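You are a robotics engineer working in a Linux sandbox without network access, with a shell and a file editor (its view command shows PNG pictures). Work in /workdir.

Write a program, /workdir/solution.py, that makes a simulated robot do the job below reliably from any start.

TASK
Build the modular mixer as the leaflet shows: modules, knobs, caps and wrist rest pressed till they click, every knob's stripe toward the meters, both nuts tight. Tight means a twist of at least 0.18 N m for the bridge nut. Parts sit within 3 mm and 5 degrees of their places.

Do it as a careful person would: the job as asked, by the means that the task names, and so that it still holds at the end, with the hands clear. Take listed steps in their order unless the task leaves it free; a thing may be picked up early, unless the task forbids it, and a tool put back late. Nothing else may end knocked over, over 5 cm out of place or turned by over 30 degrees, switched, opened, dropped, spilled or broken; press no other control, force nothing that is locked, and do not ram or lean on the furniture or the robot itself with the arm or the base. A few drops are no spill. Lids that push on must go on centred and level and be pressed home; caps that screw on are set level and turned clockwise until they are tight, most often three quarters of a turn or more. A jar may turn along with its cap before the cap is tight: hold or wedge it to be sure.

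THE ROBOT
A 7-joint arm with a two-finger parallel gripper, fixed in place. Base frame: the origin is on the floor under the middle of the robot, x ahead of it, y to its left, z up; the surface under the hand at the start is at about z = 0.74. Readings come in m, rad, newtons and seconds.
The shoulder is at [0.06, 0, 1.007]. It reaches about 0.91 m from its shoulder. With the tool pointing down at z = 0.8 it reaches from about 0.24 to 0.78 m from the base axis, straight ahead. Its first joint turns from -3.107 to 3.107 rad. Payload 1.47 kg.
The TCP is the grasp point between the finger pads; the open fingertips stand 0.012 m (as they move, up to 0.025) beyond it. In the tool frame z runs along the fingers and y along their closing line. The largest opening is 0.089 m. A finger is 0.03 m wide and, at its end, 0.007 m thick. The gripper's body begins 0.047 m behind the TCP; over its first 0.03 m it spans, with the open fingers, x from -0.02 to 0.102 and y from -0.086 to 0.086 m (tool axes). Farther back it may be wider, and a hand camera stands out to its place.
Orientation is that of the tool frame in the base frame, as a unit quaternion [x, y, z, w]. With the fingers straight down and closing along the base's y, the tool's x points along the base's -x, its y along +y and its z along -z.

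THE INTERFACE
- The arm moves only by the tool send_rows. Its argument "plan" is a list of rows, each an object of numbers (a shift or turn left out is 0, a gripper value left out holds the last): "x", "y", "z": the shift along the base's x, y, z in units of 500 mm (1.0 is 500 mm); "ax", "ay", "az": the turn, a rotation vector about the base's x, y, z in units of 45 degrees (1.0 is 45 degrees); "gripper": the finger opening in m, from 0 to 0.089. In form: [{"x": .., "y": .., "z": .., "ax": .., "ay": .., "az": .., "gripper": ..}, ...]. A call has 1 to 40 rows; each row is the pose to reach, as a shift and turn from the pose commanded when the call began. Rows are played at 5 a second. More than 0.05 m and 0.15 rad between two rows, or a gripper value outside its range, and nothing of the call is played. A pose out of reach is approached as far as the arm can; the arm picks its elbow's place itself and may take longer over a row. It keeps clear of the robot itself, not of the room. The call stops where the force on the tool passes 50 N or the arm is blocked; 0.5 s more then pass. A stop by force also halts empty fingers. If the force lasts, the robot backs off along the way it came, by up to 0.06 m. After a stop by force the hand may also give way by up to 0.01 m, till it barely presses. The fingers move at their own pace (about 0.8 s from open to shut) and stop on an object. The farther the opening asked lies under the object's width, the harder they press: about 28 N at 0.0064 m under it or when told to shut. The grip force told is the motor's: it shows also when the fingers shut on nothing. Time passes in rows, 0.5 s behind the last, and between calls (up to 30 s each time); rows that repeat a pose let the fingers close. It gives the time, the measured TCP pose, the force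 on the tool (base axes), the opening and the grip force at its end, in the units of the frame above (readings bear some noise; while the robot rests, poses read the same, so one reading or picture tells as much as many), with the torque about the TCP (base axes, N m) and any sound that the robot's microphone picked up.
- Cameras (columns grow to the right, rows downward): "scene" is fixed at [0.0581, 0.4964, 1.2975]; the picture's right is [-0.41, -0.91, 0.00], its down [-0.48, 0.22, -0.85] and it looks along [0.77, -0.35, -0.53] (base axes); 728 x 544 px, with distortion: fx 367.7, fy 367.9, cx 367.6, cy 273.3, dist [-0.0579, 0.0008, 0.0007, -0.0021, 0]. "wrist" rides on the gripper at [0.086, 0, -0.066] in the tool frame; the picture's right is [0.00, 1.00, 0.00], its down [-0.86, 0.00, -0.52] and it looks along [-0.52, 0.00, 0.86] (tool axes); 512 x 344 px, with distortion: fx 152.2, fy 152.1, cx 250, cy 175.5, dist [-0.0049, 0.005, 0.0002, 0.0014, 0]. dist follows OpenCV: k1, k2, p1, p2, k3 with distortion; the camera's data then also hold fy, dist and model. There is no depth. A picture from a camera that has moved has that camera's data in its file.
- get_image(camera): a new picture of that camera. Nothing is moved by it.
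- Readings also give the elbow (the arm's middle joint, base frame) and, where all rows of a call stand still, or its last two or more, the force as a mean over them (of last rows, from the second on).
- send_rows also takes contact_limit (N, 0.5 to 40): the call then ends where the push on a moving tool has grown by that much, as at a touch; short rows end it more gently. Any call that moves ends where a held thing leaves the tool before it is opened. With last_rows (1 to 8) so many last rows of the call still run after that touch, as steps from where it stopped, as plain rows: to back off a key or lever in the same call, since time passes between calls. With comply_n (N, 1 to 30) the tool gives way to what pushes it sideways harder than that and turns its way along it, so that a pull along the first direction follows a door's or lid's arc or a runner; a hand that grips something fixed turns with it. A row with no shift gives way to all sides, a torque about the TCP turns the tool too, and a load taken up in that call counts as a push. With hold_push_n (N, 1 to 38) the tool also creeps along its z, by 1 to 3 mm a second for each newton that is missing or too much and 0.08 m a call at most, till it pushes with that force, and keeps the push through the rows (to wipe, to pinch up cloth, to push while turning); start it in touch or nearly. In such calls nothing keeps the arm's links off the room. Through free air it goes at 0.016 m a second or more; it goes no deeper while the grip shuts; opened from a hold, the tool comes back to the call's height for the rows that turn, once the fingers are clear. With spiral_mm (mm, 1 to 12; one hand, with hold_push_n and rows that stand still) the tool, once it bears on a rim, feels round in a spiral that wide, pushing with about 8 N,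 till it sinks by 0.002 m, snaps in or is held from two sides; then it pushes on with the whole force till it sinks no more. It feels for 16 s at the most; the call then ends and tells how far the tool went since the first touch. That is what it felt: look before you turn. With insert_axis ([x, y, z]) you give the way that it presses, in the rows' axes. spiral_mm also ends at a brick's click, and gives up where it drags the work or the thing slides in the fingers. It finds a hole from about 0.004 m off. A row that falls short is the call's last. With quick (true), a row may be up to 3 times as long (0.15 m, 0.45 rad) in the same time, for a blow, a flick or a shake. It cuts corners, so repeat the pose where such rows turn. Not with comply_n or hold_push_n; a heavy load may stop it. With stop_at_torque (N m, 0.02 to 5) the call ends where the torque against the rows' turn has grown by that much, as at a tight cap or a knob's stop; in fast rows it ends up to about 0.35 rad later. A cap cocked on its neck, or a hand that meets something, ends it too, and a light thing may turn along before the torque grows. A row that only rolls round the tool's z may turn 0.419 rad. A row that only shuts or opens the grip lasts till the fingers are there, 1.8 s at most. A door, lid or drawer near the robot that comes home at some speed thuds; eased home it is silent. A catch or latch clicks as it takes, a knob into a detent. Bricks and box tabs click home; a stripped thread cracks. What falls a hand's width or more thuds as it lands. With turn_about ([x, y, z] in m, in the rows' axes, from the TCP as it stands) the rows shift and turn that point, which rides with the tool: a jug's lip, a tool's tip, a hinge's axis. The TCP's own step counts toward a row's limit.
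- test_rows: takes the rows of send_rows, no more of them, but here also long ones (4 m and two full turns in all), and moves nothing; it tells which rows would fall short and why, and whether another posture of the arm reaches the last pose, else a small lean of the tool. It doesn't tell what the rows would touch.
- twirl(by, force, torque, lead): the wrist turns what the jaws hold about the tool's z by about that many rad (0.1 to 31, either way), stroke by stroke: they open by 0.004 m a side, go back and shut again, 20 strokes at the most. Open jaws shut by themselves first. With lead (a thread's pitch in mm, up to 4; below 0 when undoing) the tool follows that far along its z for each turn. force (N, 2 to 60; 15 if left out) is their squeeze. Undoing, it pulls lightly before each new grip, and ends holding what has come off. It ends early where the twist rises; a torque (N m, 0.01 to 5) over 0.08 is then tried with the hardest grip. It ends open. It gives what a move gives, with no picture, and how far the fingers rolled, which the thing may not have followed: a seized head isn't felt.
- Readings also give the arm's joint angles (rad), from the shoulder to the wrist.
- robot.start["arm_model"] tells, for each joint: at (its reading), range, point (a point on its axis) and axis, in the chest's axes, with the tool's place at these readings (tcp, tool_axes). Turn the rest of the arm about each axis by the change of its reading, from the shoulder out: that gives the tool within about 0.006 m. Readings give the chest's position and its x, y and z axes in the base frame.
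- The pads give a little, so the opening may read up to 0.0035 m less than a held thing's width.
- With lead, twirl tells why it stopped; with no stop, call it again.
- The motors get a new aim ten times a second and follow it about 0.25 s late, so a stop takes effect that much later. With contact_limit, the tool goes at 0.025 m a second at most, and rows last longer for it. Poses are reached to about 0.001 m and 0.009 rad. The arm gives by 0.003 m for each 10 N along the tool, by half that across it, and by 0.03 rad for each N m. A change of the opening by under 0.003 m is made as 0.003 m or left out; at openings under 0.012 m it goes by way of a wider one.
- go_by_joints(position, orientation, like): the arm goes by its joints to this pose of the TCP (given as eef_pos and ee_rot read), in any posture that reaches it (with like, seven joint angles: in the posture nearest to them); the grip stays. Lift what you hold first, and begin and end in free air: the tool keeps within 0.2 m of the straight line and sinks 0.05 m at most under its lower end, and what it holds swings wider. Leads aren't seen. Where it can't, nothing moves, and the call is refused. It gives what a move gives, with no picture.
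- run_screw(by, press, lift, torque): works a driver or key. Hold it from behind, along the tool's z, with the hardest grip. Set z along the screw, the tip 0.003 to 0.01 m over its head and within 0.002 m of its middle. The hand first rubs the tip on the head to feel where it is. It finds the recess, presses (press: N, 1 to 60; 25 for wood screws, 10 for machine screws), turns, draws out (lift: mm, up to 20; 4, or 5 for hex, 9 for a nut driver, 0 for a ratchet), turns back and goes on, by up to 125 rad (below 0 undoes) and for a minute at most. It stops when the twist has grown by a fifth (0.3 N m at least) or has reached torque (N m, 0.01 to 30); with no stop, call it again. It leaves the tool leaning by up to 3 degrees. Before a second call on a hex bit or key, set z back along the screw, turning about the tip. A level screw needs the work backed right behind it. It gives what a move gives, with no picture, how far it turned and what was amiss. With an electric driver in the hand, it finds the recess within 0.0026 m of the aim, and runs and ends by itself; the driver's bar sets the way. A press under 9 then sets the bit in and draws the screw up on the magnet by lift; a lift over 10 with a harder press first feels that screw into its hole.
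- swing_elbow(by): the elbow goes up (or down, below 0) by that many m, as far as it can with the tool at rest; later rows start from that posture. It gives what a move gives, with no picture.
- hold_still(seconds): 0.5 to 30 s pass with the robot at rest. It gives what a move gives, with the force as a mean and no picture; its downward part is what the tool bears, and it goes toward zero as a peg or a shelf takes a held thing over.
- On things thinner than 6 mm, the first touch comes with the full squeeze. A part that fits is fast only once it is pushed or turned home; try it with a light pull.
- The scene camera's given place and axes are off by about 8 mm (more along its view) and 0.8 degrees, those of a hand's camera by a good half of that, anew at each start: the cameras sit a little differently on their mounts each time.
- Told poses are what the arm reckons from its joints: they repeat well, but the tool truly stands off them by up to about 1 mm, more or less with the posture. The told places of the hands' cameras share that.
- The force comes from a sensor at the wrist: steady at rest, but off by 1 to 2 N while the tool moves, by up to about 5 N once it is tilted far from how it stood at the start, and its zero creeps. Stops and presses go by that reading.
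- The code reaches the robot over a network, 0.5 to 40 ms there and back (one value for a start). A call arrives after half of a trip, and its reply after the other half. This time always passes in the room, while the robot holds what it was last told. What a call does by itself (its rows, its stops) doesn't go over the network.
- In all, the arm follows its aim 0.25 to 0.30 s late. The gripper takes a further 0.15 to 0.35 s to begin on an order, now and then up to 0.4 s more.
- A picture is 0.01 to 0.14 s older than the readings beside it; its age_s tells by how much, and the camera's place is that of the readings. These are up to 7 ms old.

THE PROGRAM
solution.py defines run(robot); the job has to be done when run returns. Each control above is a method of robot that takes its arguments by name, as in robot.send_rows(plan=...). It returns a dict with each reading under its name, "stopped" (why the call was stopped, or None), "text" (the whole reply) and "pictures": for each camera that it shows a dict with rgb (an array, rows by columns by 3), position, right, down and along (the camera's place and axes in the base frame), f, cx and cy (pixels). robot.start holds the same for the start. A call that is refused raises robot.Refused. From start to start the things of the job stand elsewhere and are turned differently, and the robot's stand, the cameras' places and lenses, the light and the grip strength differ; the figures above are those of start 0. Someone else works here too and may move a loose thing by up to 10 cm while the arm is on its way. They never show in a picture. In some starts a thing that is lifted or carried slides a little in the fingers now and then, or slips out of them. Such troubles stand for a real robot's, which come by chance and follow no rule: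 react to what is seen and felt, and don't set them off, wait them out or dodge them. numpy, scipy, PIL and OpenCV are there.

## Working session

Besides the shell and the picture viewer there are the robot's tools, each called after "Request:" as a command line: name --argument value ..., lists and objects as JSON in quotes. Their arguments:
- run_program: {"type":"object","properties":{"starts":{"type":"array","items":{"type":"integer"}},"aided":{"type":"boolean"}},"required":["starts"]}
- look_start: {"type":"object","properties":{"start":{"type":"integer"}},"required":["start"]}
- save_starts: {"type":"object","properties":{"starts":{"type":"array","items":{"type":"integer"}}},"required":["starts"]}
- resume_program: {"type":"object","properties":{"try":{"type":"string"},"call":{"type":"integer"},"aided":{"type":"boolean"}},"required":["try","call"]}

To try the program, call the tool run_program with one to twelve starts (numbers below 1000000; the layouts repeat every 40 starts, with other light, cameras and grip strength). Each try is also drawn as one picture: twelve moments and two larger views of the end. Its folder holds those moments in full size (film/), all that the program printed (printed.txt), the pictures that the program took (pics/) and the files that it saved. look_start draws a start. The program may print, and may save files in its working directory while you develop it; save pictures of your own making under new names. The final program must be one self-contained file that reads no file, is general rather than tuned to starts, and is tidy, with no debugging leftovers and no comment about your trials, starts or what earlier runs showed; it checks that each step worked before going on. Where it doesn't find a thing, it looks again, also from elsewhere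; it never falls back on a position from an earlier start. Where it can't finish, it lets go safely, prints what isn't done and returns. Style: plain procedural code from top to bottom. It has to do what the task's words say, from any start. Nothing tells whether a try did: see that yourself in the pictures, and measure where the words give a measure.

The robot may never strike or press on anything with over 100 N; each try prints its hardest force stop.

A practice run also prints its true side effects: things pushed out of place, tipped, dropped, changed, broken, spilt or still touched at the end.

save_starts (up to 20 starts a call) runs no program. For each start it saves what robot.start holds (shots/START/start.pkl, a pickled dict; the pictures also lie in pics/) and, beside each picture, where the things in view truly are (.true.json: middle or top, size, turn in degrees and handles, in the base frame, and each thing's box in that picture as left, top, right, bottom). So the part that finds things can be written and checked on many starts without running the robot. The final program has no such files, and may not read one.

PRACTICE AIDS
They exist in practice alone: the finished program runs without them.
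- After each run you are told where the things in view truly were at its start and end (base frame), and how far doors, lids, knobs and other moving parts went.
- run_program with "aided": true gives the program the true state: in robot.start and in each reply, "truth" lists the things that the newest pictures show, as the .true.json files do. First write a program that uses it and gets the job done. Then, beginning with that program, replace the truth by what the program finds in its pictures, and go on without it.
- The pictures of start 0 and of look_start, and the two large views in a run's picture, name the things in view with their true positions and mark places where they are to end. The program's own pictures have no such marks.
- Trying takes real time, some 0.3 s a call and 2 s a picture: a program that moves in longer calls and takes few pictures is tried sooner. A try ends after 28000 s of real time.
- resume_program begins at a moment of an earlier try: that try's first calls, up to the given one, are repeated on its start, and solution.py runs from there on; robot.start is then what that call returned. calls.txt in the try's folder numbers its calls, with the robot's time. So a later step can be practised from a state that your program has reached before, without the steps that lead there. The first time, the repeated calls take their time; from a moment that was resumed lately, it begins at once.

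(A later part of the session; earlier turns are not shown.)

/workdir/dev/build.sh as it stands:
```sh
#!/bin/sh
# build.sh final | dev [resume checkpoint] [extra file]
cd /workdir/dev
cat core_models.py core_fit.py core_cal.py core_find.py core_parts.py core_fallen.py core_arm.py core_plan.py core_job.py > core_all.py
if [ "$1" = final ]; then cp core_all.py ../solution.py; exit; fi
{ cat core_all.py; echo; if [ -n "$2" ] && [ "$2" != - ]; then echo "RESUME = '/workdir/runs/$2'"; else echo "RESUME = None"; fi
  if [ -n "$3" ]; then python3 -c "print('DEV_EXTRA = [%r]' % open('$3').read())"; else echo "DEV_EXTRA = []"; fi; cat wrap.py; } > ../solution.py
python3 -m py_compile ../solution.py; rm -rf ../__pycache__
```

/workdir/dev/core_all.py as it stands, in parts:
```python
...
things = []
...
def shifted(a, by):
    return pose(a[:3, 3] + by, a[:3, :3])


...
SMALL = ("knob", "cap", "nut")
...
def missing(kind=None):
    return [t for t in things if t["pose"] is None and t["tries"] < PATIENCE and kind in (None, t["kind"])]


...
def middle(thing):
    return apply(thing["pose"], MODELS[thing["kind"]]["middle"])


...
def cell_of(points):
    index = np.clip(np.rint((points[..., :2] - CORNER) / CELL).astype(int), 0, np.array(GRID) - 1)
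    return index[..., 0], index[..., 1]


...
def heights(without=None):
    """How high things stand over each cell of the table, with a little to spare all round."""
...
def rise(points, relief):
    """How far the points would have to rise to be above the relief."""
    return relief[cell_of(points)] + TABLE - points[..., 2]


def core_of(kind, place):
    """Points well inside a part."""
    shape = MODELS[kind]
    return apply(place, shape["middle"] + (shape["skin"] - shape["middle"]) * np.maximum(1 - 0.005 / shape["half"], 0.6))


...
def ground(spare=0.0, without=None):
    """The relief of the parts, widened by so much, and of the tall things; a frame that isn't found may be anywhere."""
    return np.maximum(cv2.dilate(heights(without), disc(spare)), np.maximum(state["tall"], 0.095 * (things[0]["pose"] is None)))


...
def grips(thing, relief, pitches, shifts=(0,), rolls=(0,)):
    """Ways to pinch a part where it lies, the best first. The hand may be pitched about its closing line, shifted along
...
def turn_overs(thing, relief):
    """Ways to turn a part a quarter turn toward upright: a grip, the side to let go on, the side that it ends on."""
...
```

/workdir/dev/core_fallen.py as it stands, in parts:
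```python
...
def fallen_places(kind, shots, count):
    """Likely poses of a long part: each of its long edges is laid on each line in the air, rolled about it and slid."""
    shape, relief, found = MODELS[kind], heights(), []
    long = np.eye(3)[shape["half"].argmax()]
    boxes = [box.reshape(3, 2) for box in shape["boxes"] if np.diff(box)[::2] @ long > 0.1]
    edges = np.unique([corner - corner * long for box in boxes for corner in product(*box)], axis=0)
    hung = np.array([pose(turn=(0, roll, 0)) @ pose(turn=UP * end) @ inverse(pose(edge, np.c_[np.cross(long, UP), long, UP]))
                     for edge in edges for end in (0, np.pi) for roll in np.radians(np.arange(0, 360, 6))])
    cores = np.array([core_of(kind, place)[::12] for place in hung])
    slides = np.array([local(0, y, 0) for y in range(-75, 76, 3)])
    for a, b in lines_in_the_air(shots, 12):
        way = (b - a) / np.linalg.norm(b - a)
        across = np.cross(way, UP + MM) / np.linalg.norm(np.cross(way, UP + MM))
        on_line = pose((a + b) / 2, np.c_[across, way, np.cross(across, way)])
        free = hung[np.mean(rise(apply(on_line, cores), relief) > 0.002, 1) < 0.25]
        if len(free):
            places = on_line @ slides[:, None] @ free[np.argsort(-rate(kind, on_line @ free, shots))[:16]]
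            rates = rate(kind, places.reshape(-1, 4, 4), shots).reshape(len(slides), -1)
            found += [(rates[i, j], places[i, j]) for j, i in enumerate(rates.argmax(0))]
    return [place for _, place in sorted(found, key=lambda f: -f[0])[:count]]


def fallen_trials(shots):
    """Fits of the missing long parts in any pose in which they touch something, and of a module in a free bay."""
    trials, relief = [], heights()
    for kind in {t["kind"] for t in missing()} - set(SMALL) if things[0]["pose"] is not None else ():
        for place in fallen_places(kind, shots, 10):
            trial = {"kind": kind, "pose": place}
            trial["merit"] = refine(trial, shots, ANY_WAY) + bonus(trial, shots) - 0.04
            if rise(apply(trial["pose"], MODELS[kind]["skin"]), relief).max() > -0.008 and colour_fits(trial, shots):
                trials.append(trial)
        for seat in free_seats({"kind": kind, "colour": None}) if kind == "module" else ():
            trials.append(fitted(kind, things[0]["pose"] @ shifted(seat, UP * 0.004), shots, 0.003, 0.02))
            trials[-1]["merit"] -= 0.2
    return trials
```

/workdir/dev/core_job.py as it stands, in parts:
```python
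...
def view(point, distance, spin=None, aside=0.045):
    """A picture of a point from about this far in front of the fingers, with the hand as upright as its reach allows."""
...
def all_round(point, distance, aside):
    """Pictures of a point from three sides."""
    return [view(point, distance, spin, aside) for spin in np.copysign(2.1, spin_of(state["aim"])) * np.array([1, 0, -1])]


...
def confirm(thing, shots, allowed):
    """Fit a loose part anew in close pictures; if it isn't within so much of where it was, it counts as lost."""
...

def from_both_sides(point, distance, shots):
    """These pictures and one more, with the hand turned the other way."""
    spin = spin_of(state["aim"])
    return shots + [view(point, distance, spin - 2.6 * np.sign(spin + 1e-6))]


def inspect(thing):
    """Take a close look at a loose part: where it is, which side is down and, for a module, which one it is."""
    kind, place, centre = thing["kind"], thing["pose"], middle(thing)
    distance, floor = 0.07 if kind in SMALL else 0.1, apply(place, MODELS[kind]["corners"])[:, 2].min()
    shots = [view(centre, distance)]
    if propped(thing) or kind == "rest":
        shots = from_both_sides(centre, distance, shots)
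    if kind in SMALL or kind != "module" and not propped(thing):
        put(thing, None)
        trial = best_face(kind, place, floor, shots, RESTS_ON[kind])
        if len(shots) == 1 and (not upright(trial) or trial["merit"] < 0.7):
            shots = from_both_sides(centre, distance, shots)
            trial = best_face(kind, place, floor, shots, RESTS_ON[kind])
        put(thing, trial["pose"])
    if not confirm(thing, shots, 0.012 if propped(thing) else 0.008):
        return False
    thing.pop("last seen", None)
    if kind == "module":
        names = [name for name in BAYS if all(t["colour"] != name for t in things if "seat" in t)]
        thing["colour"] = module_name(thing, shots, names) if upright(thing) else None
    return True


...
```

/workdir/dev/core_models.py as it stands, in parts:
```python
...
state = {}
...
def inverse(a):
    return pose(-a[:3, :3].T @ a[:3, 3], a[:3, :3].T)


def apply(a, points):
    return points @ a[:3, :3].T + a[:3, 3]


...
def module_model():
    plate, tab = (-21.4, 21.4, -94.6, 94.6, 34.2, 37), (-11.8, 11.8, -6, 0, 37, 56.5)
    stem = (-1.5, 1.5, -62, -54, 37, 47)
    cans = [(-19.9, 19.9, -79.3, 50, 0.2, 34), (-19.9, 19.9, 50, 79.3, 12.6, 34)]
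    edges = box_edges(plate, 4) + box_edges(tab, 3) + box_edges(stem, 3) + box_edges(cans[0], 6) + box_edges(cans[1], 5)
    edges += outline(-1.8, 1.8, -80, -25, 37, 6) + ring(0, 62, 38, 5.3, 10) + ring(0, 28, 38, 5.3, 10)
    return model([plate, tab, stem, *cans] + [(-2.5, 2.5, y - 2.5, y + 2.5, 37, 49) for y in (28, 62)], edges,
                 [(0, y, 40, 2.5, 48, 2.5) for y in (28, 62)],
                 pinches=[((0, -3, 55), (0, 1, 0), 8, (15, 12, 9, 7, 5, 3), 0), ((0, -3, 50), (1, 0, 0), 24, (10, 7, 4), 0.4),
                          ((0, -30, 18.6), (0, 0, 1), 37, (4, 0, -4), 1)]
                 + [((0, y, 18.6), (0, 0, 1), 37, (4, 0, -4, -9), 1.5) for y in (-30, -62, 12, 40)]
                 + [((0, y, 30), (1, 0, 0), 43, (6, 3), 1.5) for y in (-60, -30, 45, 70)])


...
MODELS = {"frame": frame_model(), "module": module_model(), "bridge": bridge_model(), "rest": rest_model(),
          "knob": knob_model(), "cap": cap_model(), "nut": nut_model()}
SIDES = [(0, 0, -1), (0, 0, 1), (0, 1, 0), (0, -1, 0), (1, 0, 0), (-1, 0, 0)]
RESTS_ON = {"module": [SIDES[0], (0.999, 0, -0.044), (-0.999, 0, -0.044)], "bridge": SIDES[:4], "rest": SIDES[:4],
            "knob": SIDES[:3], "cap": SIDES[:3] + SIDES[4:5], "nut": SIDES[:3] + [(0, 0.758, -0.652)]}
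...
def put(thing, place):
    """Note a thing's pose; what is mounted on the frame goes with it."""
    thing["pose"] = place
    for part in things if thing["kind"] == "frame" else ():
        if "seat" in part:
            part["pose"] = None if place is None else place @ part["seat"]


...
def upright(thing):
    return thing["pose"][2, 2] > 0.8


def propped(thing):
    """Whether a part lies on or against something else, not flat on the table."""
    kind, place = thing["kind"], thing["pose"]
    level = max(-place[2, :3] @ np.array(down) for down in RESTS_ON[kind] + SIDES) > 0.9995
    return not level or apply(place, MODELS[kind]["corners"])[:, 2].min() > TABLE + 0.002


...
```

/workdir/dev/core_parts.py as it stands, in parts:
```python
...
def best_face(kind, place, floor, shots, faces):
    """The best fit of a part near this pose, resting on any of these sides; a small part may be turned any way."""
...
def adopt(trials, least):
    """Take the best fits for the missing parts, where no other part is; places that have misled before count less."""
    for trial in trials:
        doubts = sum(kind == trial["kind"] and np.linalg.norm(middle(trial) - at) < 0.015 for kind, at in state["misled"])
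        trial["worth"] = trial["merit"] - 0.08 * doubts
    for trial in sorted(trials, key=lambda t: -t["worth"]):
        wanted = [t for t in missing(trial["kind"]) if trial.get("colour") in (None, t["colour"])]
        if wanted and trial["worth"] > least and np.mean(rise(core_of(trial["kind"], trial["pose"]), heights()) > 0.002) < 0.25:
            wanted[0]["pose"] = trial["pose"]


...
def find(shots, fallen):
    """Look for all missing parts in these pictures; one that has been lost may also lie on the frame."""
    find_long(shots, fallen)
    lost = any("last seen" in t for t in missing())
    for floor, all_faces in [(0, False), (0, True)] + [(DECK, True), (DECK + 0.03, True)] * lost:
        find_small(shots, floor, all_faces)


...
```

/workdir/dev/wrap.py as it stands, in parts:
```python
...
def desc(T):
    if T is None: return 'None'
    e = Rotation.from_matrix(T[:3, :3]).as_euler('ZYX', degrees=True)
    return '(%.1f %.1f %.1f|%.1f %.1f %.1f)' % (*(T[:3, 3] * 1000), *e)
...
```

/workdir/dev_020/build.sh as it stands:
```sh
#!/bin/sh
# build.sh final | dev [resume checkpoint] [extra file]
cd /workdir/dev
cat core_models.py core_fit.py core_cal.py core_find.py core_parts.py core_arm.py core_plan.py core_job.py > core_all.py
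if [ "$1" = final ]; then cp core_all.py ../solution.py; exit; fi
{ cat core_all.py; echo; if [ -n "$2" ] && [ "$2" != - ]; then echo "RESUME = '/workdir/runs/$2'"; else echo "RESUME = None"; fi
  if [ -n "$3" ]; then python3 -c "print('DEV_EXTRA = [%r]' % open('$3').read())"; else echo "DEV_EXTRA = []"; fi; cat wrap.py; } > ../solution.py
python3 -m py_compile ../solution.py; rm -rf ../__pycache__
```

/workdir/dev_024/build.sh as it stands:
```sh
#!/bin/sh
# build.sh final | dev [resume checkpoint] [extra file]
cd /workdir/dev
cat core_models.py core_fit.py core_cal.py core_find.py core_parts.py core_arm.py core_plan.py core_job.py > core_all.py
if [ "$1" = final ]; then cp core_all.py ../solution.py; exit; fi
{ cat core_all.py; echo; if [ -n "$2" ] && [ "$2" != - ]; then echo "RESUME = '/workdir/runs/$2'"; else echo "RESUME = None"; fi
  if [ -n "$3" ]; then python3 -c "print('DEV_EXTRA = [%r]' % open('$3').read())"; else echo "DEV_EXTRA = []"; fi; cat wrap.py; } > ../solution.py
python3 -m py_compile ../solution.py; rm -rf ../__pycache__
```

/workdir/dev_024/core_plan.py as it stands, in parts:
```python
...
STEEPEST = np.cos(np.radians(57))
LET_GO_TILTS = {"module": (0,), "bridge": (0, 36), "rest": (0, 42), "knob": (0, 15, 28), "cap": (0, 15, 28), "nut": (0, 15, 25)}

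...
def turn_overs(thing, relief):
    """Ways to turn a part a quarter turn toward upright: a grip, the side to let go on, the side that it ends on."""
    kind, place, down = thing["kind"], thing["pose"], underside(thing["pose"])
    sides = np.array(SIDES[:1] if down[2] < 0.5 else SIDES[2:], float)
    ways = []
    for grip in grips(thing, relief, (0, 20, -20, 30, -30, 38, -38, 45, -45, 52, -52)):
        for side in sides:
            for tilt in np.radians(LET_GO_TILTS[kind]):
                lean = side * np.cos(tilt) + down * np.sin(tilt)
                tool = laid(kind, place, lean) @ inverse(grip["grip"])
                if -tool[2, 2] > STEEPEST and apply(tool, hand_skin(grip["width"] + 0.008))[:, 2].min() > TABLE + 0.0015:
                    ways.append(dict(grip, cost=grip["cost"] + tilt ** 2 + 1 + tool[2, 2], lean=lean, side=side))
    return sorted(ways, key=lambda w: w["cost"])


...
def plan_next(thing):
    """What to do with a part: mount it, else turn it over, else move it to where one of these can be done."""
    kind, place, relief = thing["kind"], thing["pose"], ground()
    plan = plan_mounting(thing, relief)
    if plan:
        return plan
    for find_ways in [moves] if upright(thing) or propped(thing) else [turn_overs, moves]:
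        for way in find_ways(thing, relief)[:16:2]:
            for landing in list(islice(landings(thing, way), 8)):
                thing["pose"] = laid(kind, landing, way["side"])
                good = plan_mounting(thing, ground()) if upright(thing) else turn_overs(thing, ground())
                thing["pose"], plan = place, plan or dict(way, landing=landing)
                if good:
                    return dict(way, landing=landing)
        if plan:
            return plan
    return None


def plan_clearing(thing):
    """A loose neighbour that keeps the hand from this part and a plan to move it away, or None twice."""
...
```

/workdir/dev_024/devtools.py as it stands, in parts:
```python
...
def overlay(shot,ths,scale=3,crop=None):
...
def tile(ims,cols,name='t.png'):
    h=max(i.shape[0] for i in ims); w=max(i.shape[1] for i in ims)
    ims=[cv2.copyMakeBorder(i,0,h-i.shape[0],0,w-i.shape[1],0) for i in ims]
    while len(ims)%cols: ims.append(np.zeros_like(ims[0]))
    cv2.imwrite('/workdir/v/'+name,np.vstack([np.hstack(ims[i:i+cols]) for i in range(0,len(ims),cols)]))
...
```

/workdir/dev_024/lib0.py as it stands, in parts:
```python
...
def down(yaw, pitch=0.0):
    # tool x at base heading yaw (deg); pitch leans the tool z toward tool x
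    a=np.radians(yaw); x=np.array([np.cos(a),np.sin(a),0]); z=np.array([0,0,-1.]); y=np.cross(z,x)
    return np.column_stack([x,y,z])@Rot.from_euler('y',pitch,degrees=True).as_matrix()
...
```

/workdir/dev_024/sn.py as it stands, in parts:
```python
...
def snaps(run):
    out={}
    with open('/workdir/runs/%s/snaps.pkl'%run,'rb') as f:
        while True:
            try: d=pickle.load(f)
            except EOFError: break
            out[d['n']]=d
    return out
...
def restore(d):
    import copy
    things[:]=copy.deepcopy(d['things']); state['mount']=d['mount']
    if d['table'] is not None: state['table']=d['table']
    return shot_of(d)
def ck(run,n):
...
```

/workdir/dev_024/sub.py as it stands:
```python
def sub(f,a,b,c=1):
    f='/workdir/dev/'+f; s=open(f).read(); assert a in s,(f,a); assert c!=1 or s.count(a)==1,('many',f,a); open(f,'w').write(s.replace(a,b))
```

View /workdir/v/t.png

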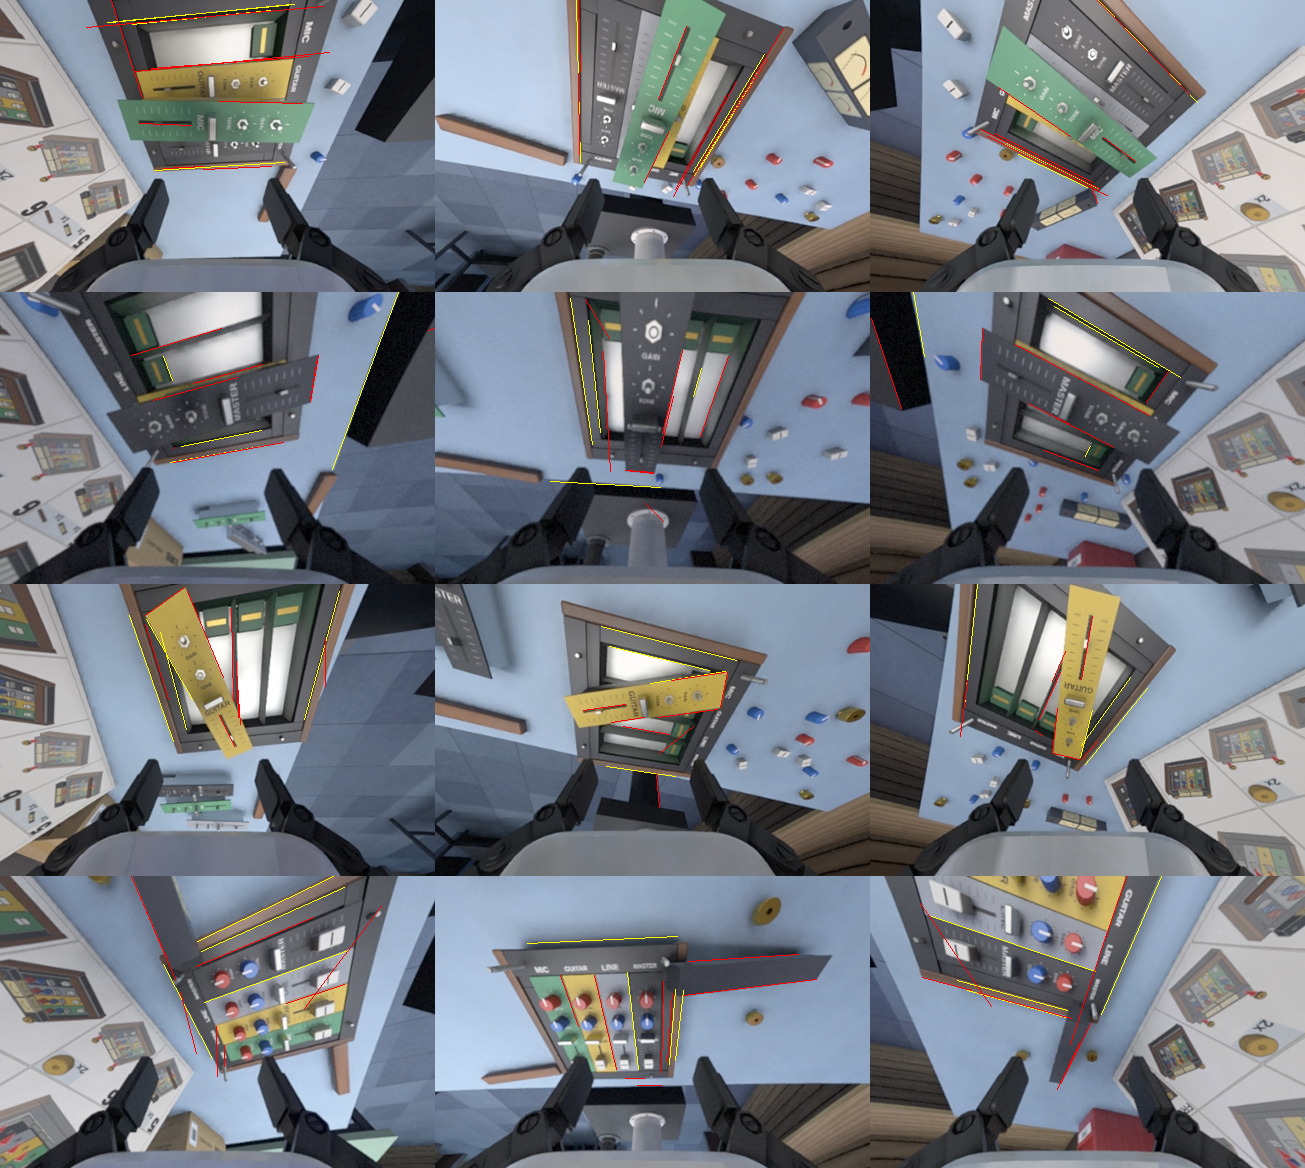

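```bash
cd /workdir/dev; export OMP_NUM_THREADS=1; cat > q3.py <<'EOF'
exec(open('/workdir/dev/sn.py').read())
# q3.py cases : best true / best false merit among fallen trials
for a in sys.argv[1:]:
    run,n=a.split(':'); run=run if '_' in run else '024_start'+run; S=snaps(run); ck(run,int(n)); ns=[m for m in sorted(S) if m>int(n)][:3]
    shots=[restore(S[m]) for m in ns]; kind=[t for t in missing() if t['kind'] not in SMALL][0]['kind']
    T=[u for u in S[ns[-1]]['truth'] if kind in u['name']]
    t0=time.time(); tr=fallen_trials(shots); dt=time.time()-t0
    def err(t): return min((np.linalg.norm(middle(t)-u['centre']) for u in T),default=1)
    good=[t for t in tr if err(t)<0.006]; bad=[t for t in tr if err(t)>=0.012]
    def show(l):
        if not l: return '   -   '
        t=max(l,key=merit); r=rise(core_of(t['kind'],t['pose']),heights())
        return '%.2f pen %.2f %s err %.0f'%(t['merit'],np.mean(r>0.002),t.get('x',''),err(t)*1e3)
    print(a,kind,'%.0fs'%dt,'| true',show(good),'| false',show(bad),flush=True)
EOF
sed -i 's/lines_in_the_air(shots, 12)/lines_in_the_air(shots, 36)/; s/fallen_places(kind, shots, 10)/fallen_places(kind, shots, 20)/' core_fallen.py; sh build.sh dev
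A="202:46 203:113 206:99 207:68 211:45 204:467 209:526"; B="210:577 205:555 200:52 201:95 205:125 209:160 210:67 201:499"
python3 q3.py $A > /tmp/a.txt 2>&1 & python3 q3.py $B > /tmp/b.txt 2>&1; wait; cat /tmp/a.txt /tmp/b.txt
```

```text
202:46 module 9s | true 0.79 pen 0.00  err 1 | false 0.51 pen 0.11  err 50
203:113 module 8s | true 0.70 pen 0.00  err 1 | false 0.35 pen 0.00  err 43
206:99 module 8s | true 0.61 pen 0.00  err 1 | false 0.51 pen 0.00  err 13
207:68 module 9s | true 0.74 pen 0.00  err 1 | false 0.51 pen 0.00  err 42
211:45 module 9s | true 0.94 pen 0.00  err 1 | false 0.73 pen 0.22  err 73
204:467 bridge 6s | true 0.91 pen 0.00  err 1 | false 0.44 pen 0.33  err 135
209:526 bridge 6s | true 0.91 pen 0.00  err 2 | false    -   
210:577 bridge 5s | true 0.61 pen 0.00  err 1 | false 0.27 pen 0.00  err 14
205:555 bridge 5s | true 0.89 pen 0.00  err 1 | false 0.39 pen 0.49  err 94
200:52 module 9s | true 0.90 pen 0.00  err 1 | false 0.36 pen 0.06  err 106
201:95 module 9s | true 0.81 pen 0.00  err 1 | false 0.44 pen 0.18  err 34
205:125 module 8s | true 0.74 pen 0.00  err 1 | false 0.29 pen 0.00  err 44
209:160 module 9s | true 0.81 pen 0.00  err 1 | false 0.65 pen 0.05  err 46
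210:67 module 9s | true 0.63 pen 0.00  err 1 | false 0.57 pen 0.05  err 45
201:499 bridge 5s | true    -    | false 0.55 pen 0.61  err 149
```

```bash
cd /workdir/dev; cat > /tmp/ed4.py <<'EOF'
exec(open('/workdir/dev/sub.py').read())
s=open('/workdir/dev/core_job.py').read()
a=s.index('def from_both_sides('); b=s.index('    if not confirm(thing, shots, 0.012')
s=s[:a]+'''def inspect(thing):
    """Take a close look at a loose part: where it is, which side is down and, for a module, which one it is.
    One that doesn't plainly stand on the table is looked at aslant from three sides."""
    kind, place, centre = thing["kind"], thing["pose"], middle(thing)
    distance, floor = 0.07 if kind in SMALL else 0.1, apply(place, MODELS[kind]["corners"])[:, 2].min()
    any_face = kind in SMALL or kind != "module" and not propped(thing)
    for aslant in [True] if propped(thing) or kind == "rest" else [False, True]:
        shots = all_round(centre, distance - 0.015, -0.03) if aslant else [view(centre, distance)]
        if not any_face:
            break
        put(thing, None)
        trial = best_face(kind, place, floor, shots, RESTS_ON[kind])
        put(thing, trial["pose"])
        if upright(trial) and trial["merit"] > 0.7:
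            break
'''+s[b:]
open('/workdir/dev/core_job.py','w').write(s)
sub('core_models.py','for down in RESTS_ON[kind] + SIDES) > 0.9995','for down in RESTS_ON[kind] + SIDES * (kind != "module")) > 0.9995')
sub('core_plan.py','LET_GO_TILTS = {"module": (0,),','LET_GO_TILTS = {"module": (0, 36),')
sub('core_plan.py','''    sides = np.array(SIDES[:1] if down[2] < 0.5 else SIDES[2:], float)
''','''    sides = np.array(SIDES[:1] if down[2] < 0.5 else [s for s in SIDES[2:] if MODELS[kind]["half"] @ np.abs(s) < 0.05], float)
''')
sub('core_plan.py','[moves] if upright(thing) or propped(thing) else [turn_overs, moves]','[moves] if upright(thing) or propped(thing) and kind != "module" else [turn_overs, moves]')
sub('core_parts.py','''        if wanted and trial["worth"] > least and np.mean(rise(core_of(trial["kind"], trial["pose"]), heights()) > 0.002) < 0.25:
''','''        if not wanted or trial["worth"] < least or "last seen" in wanted[0] and state["tall"][cell_of(middle(trial))] > 0.08:
            continue
        if np.mean(rise(core_of(trial["kind"], trial["pose"]), heights()) > 0.002) < 0.2:
''')
EOF
python3 /tmp/ed4.py; sh build.sh dev; cat p2.py; cat > q4.py <<'EOF'
exec(open('/workdir/dev/sn.py').read())
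for a in sys.argv[1:]:
    run,n=a.split(':'); run=run if '_' in run else '024_start'+run; S=snaps(run); ck(run,int(n)); ns=[m for m in sorted(S) if m>int(n)][:3]
    shots=[restore(S[m]) for m in ns]; t=missing()[0]; t['last seen']=0; state['misled']=[]
    find(shots,fallen_trials(shots)); t0=time.time()
    if t['pose'] is None: print(a,'not found'); continue
    r=plan_next(t)
    if not r: print(a,desc(t['pose']),'NO PLAN',plan_clearing(t)[0] is not None); continue
    T=t['pose']@r['reach']; E=r['landing']@inverse(r['grip'])
    print(a,desc(t['pose']),'cost %.2f w%.0f'%(r['cost'],r['width']*1e3),'tilt %.0f -> %.0f'%tuple(np.degrees(np.arccos(-np.array([T[2,2],E[2,2]])))),desc(r['landing']),np.round(r['side'],1),'%.0fs'%(time.time()-t0),flush=True)
EOF
export OMP_NUM_THREADS=1;A="202:46 203:113 206:99 207:68 211:45 204:467 209:526"; B="210:577 205:555 200:52 201:95 205:125 209:160 210:67"
python3 q4.py $A > /tmp/a.txt 2>&1 & python3 q4.py $B > /tmp/b.txt 2>&1; wait; cat /tmp/a.txt /tmp/b.txt
```

```text
exec(open('/workdir/dev/sn.py').read())
# p2.py RUN:n ... : plan every loose part at that checkpoint
for a in sys.argv[1:]:
    run,n=a.split(':'); ck(run,int(n)); print(a,'missing',[t['kind'] for t in things if t['pose'] is None])
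    for i,t in enumerate(things):
        if not i or t['pose'] is None or 'seat' in t: continue
        t0=time.time(); r=plan_next(t); m=middle(t)
        if not r: print('  ',i,t['kind'],desc(t['pose']),'r %.3f NONE %.1fs'%(np.hypot(*m[:2]),time.time()-t0)); continue
        T=t['pose']@inverse(r['grip'])
        if 'seat' not in r: print('  ',i,t['kind'],'r %.3f'%np.hypot(*m[:2]),'up' if upright(t) else 'lying','cost %.2f w%.0f tilt %.0f spin %.1f'%(r['cost'],r['width']*1e3,np.degrees(np.arccos(min(1,-T[2,2]))),spin_of(T)),'side',np.round(r['side'],1),'%.1fs'%(time.time()-t0))
202:46 (642.0 51.4 776.6 | -95.0 -35.6 7.7) cost 0.24 w8 tilt 36 -> 0 (544.0 -496.0 739.8 | -92.5 0.0 0.0) [ 0.  0. -1.] 1s
203:113 (478.2 81.1 776.9 | -168.9 0.9 27.2) cost 0.43 w24 tilt 27 -> 0 (472.0 128.0 739.8 | 110.9 0.0 -0.0) [ 0.  0. -1.] 1s
<sys>:0: UserWarning: Gimbal lock detected. Setting third angle to zero since it is not possible to uniquely determine all angles.
206:99 (469.7 143.6 796.5 | 89.3 -5.0 179.7) NO PLAN False
207:68 (554.6 -85.7 814.1 | 76.1 44.3 166.0) cost 2.19 w37 tilt 21 -> 0 (534.3 202.6 761.4 | -69.9 90.0 0.0) [1. 0. 0.] 1s
/workdir/dev/q4.py:10: RuntimeWarning: invalid value encountered in arccos
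  print(a,desc(t['pose']),'cost %.2f w%.0f'%(r['cost'],r['width']*1e3),'tilt %.0f -> %.0f'%tuple(np.degrees(np.arccos(-np.array([T[2,2],E[2,2]])))),desc(r['landing']),np.round(r['side'],1),'%.0fs'%(time.time()-t0),flush=True)
211:45 (493.2 154.6 776.1 | -82.5 34.5 7.3) cost 0.25 w8 tilt 35 -> nan (400.0 -472.0 739.8 | -84.7 0.0 0.0) [ 0.  0. -1.] 1s
204:467 (639.7 122.6 810.7 | -87.7 0.1 65.9) cost 0.60 w30 tilt 14 -> 0 (595.2 -78.7 757.8 | -167.7 0.0 90.0) [ 0. -1.  0.] 1s
209:526 (416.7 24.6 797.2 | 110.6 -6.1 -30.6) cost 0.97 w36 tilt 21 -> 12 (376.0 -112.0 740.0 | 128.9 0.0 -0.0) [ 0.  0. -1.] 1s
210:577 (559.9 -153.6 786.8 | -45.7 13.3 100.5) cost 1.30 w30 tilt 17 -> 0 (550.8 -194.6 757.8 | -26.9 0.0 90.0) [ 0. -1.  0.] 1s
/workdir/dev/q4.py:10: RuntimeWarning: invalid value encountered in arccos
  print(a,desc(t['pose']),'cost %.2f w%.0f'%(r['cost'],r['width']*1e3),'tilt %.0f -> %.0f'%tuple(np.degrees(np.arccos(-np.array([T[2,2],E[2,2]])))),desc(r['landing']),np.round(r['side'],1),'%.0fs'%(time.time()-t0),flush=True)
205:555 (555.3 -55.4 818.5 | -41.5 -9.9 8.3) cost 0.22 w36 tilt 13 -> nan (496.0 -184.0 740.0 | -0.8 -0.0 0.0) [ 0.  0. -1.] 1s
200:52 (608.2 174.4 780.0 | -155.2 3.9 -2.5) cost 0.00 w8 tilt 5 -> 0 (688.0 -280.0 739.8 | -115.1 0.0 0.0) [ 0.  0. -1.] 1s
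201:95 (450.3 113.9 802.2 | -81.9 -0.6 6.2) cost 0.04 w8 tilt 6 -> 0 (496.0 248.0 739.8 | -81.9 0.0 -0.0) [ 0.  0. -1.] 1s
205:125 (481.8 21.3 803.2 | -79.6 2.5 -14.3) cost 0.40 w24 tilt 15 -> 0 (472.0 200.0 739.8 | -79.3 0.0 0.0) [ 0.  0. -1.] 1s
209:160 (492.8 116.1 804.4 | 85.0 -1.1 0.2) cost 0.03 w8 tilt 1 -> 0 (496.0 296.0 739.8 | 85.0 -0.0 0.0) [ 0.  0. -1.] 1s
210:67 (439.9 37.6 805.0 | -90.3 1.1 11.1) cost 0.04 w8 tilt 11 -> 0 (448.0 200.0 739.8 | -90.4 0.0 -0.0) [ 0.  0. -1.] 1s
```

```bash
cd /workdir/dev; export OMP_NUM_THREADS=1; cat > /tmp/d1.py <<'EOF'
exec(open('/workdir/dev/sn.py').read())
run='024_start206'; n=99; S=snaps(run); ck(run,int(n)); ns=[m for m in sorted(S) if m>int(n)][:3]
shots=[restore(S[m]) for m in ns]; t=missing()[0]; t['last seen']=0; state['misled']=[]
find(shots,fallen_trials(shots))
print(desc(t['pose']),desc(things[0]['pose']),desc(inverse(things[0]['pose'])@t['pose']))
relief=ground()
print(len(grips(t,relief,(0,))),len(grips(t,heights()*0,(0,))),len(grips(t,ground(without=things[0]),(0,))))
tile([overlay(s,[t],0.85) for s in shots],3)
things[0]['pose']=shifted(things[0]['pose'],(0,-0.2,0)); put(things[0],things[0]['pose'])
w=turn_overs(t,ground()); print(len(w),[(round(x['cost'],2),np.round(x['lean'],2)) for x in w[:3]])
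r=plan_next(t); print(r and (desc(r['landing']),r['side']))
EOF
python3 /tmp/d1.py
```

```text
(469.7 143.6 796.5 | 89.3 -5.0 179.7) (477.8 0.4 740.0 | -90.1 0.0 0.0) (-143.3 -8.3 56.5 | 179.4 -5.0 179.7)
0 10 10
0 []
('(472.0 152.0 796.5 | 89.3 0.0 180.0)', array([0., 0., 1.]))
```

View /workdir/v/t.png

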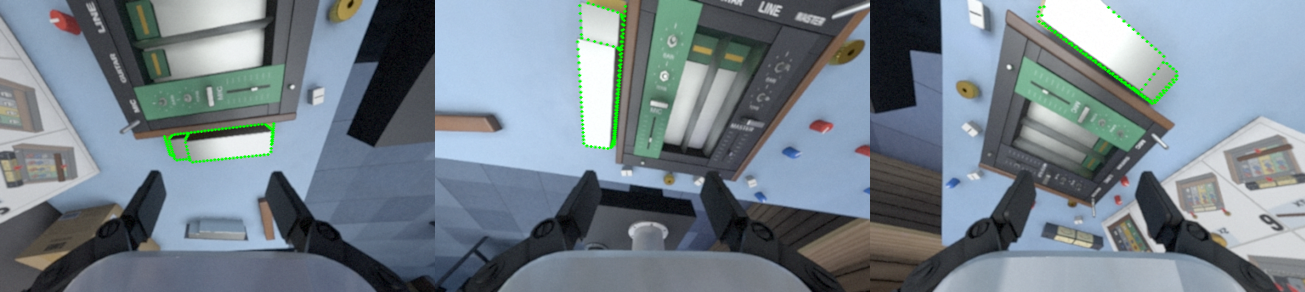

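```bash
cd /workdir/dev; export OMP_NUM_THREADS=1; python3 - <<'EOF'
exec(open('/workdir/dev/sub.py').read())
sub('core_models.py','''for y in (-60, -30, 45, 70)])''','''for y in (-60, -30, 45, 70)]
                 + [((0, y, 8), (1, 0, 0), 40, (6, 2, -1, -3), 2) for y in (-50, -15, 20)])''')
EOF
sh build.sh dev; sed -i '/^tile/d' /tmp/d1.py; python3 /tmp/d1.py 2>&1 | grep -v Warn; python3 q4.py 206:99 2>&1 | grep -v Warn
```

```text
(469.7 143.6 796.5 | 89.3 -5.0 179.7) (477.8 0.4 740.0 | -90.1 0.0 0.0) (-143.3 -8.3 56.5 | 179.4 -5.0 179.7)
6 22 22
96 [(np.float64(2.81), array([-0.81,  0.  ,  0.59])), (np.float64(2.81), array([0.81, 0.  , 0.59])), (np.float64(2.81), array([-0.81,  0.  ,  0.59]))]
('(471.7 153.1 782.8 | 89.2 -54.0 180.0)', array([-1.,  0.,  0.]))
206:99 (469.7 143.6 796.5 | 89.3 -5.0 179.7) cost 3.30 w40 tilt 5 -> 54 (471.7 249.1 782.8 | 89.2 -54.0 180.0) [-1.  0.  0.] 1s
```

```bash
cd /workdir; sh dev/build.sh dev - x_drop.py
```

```text
(no output)
```

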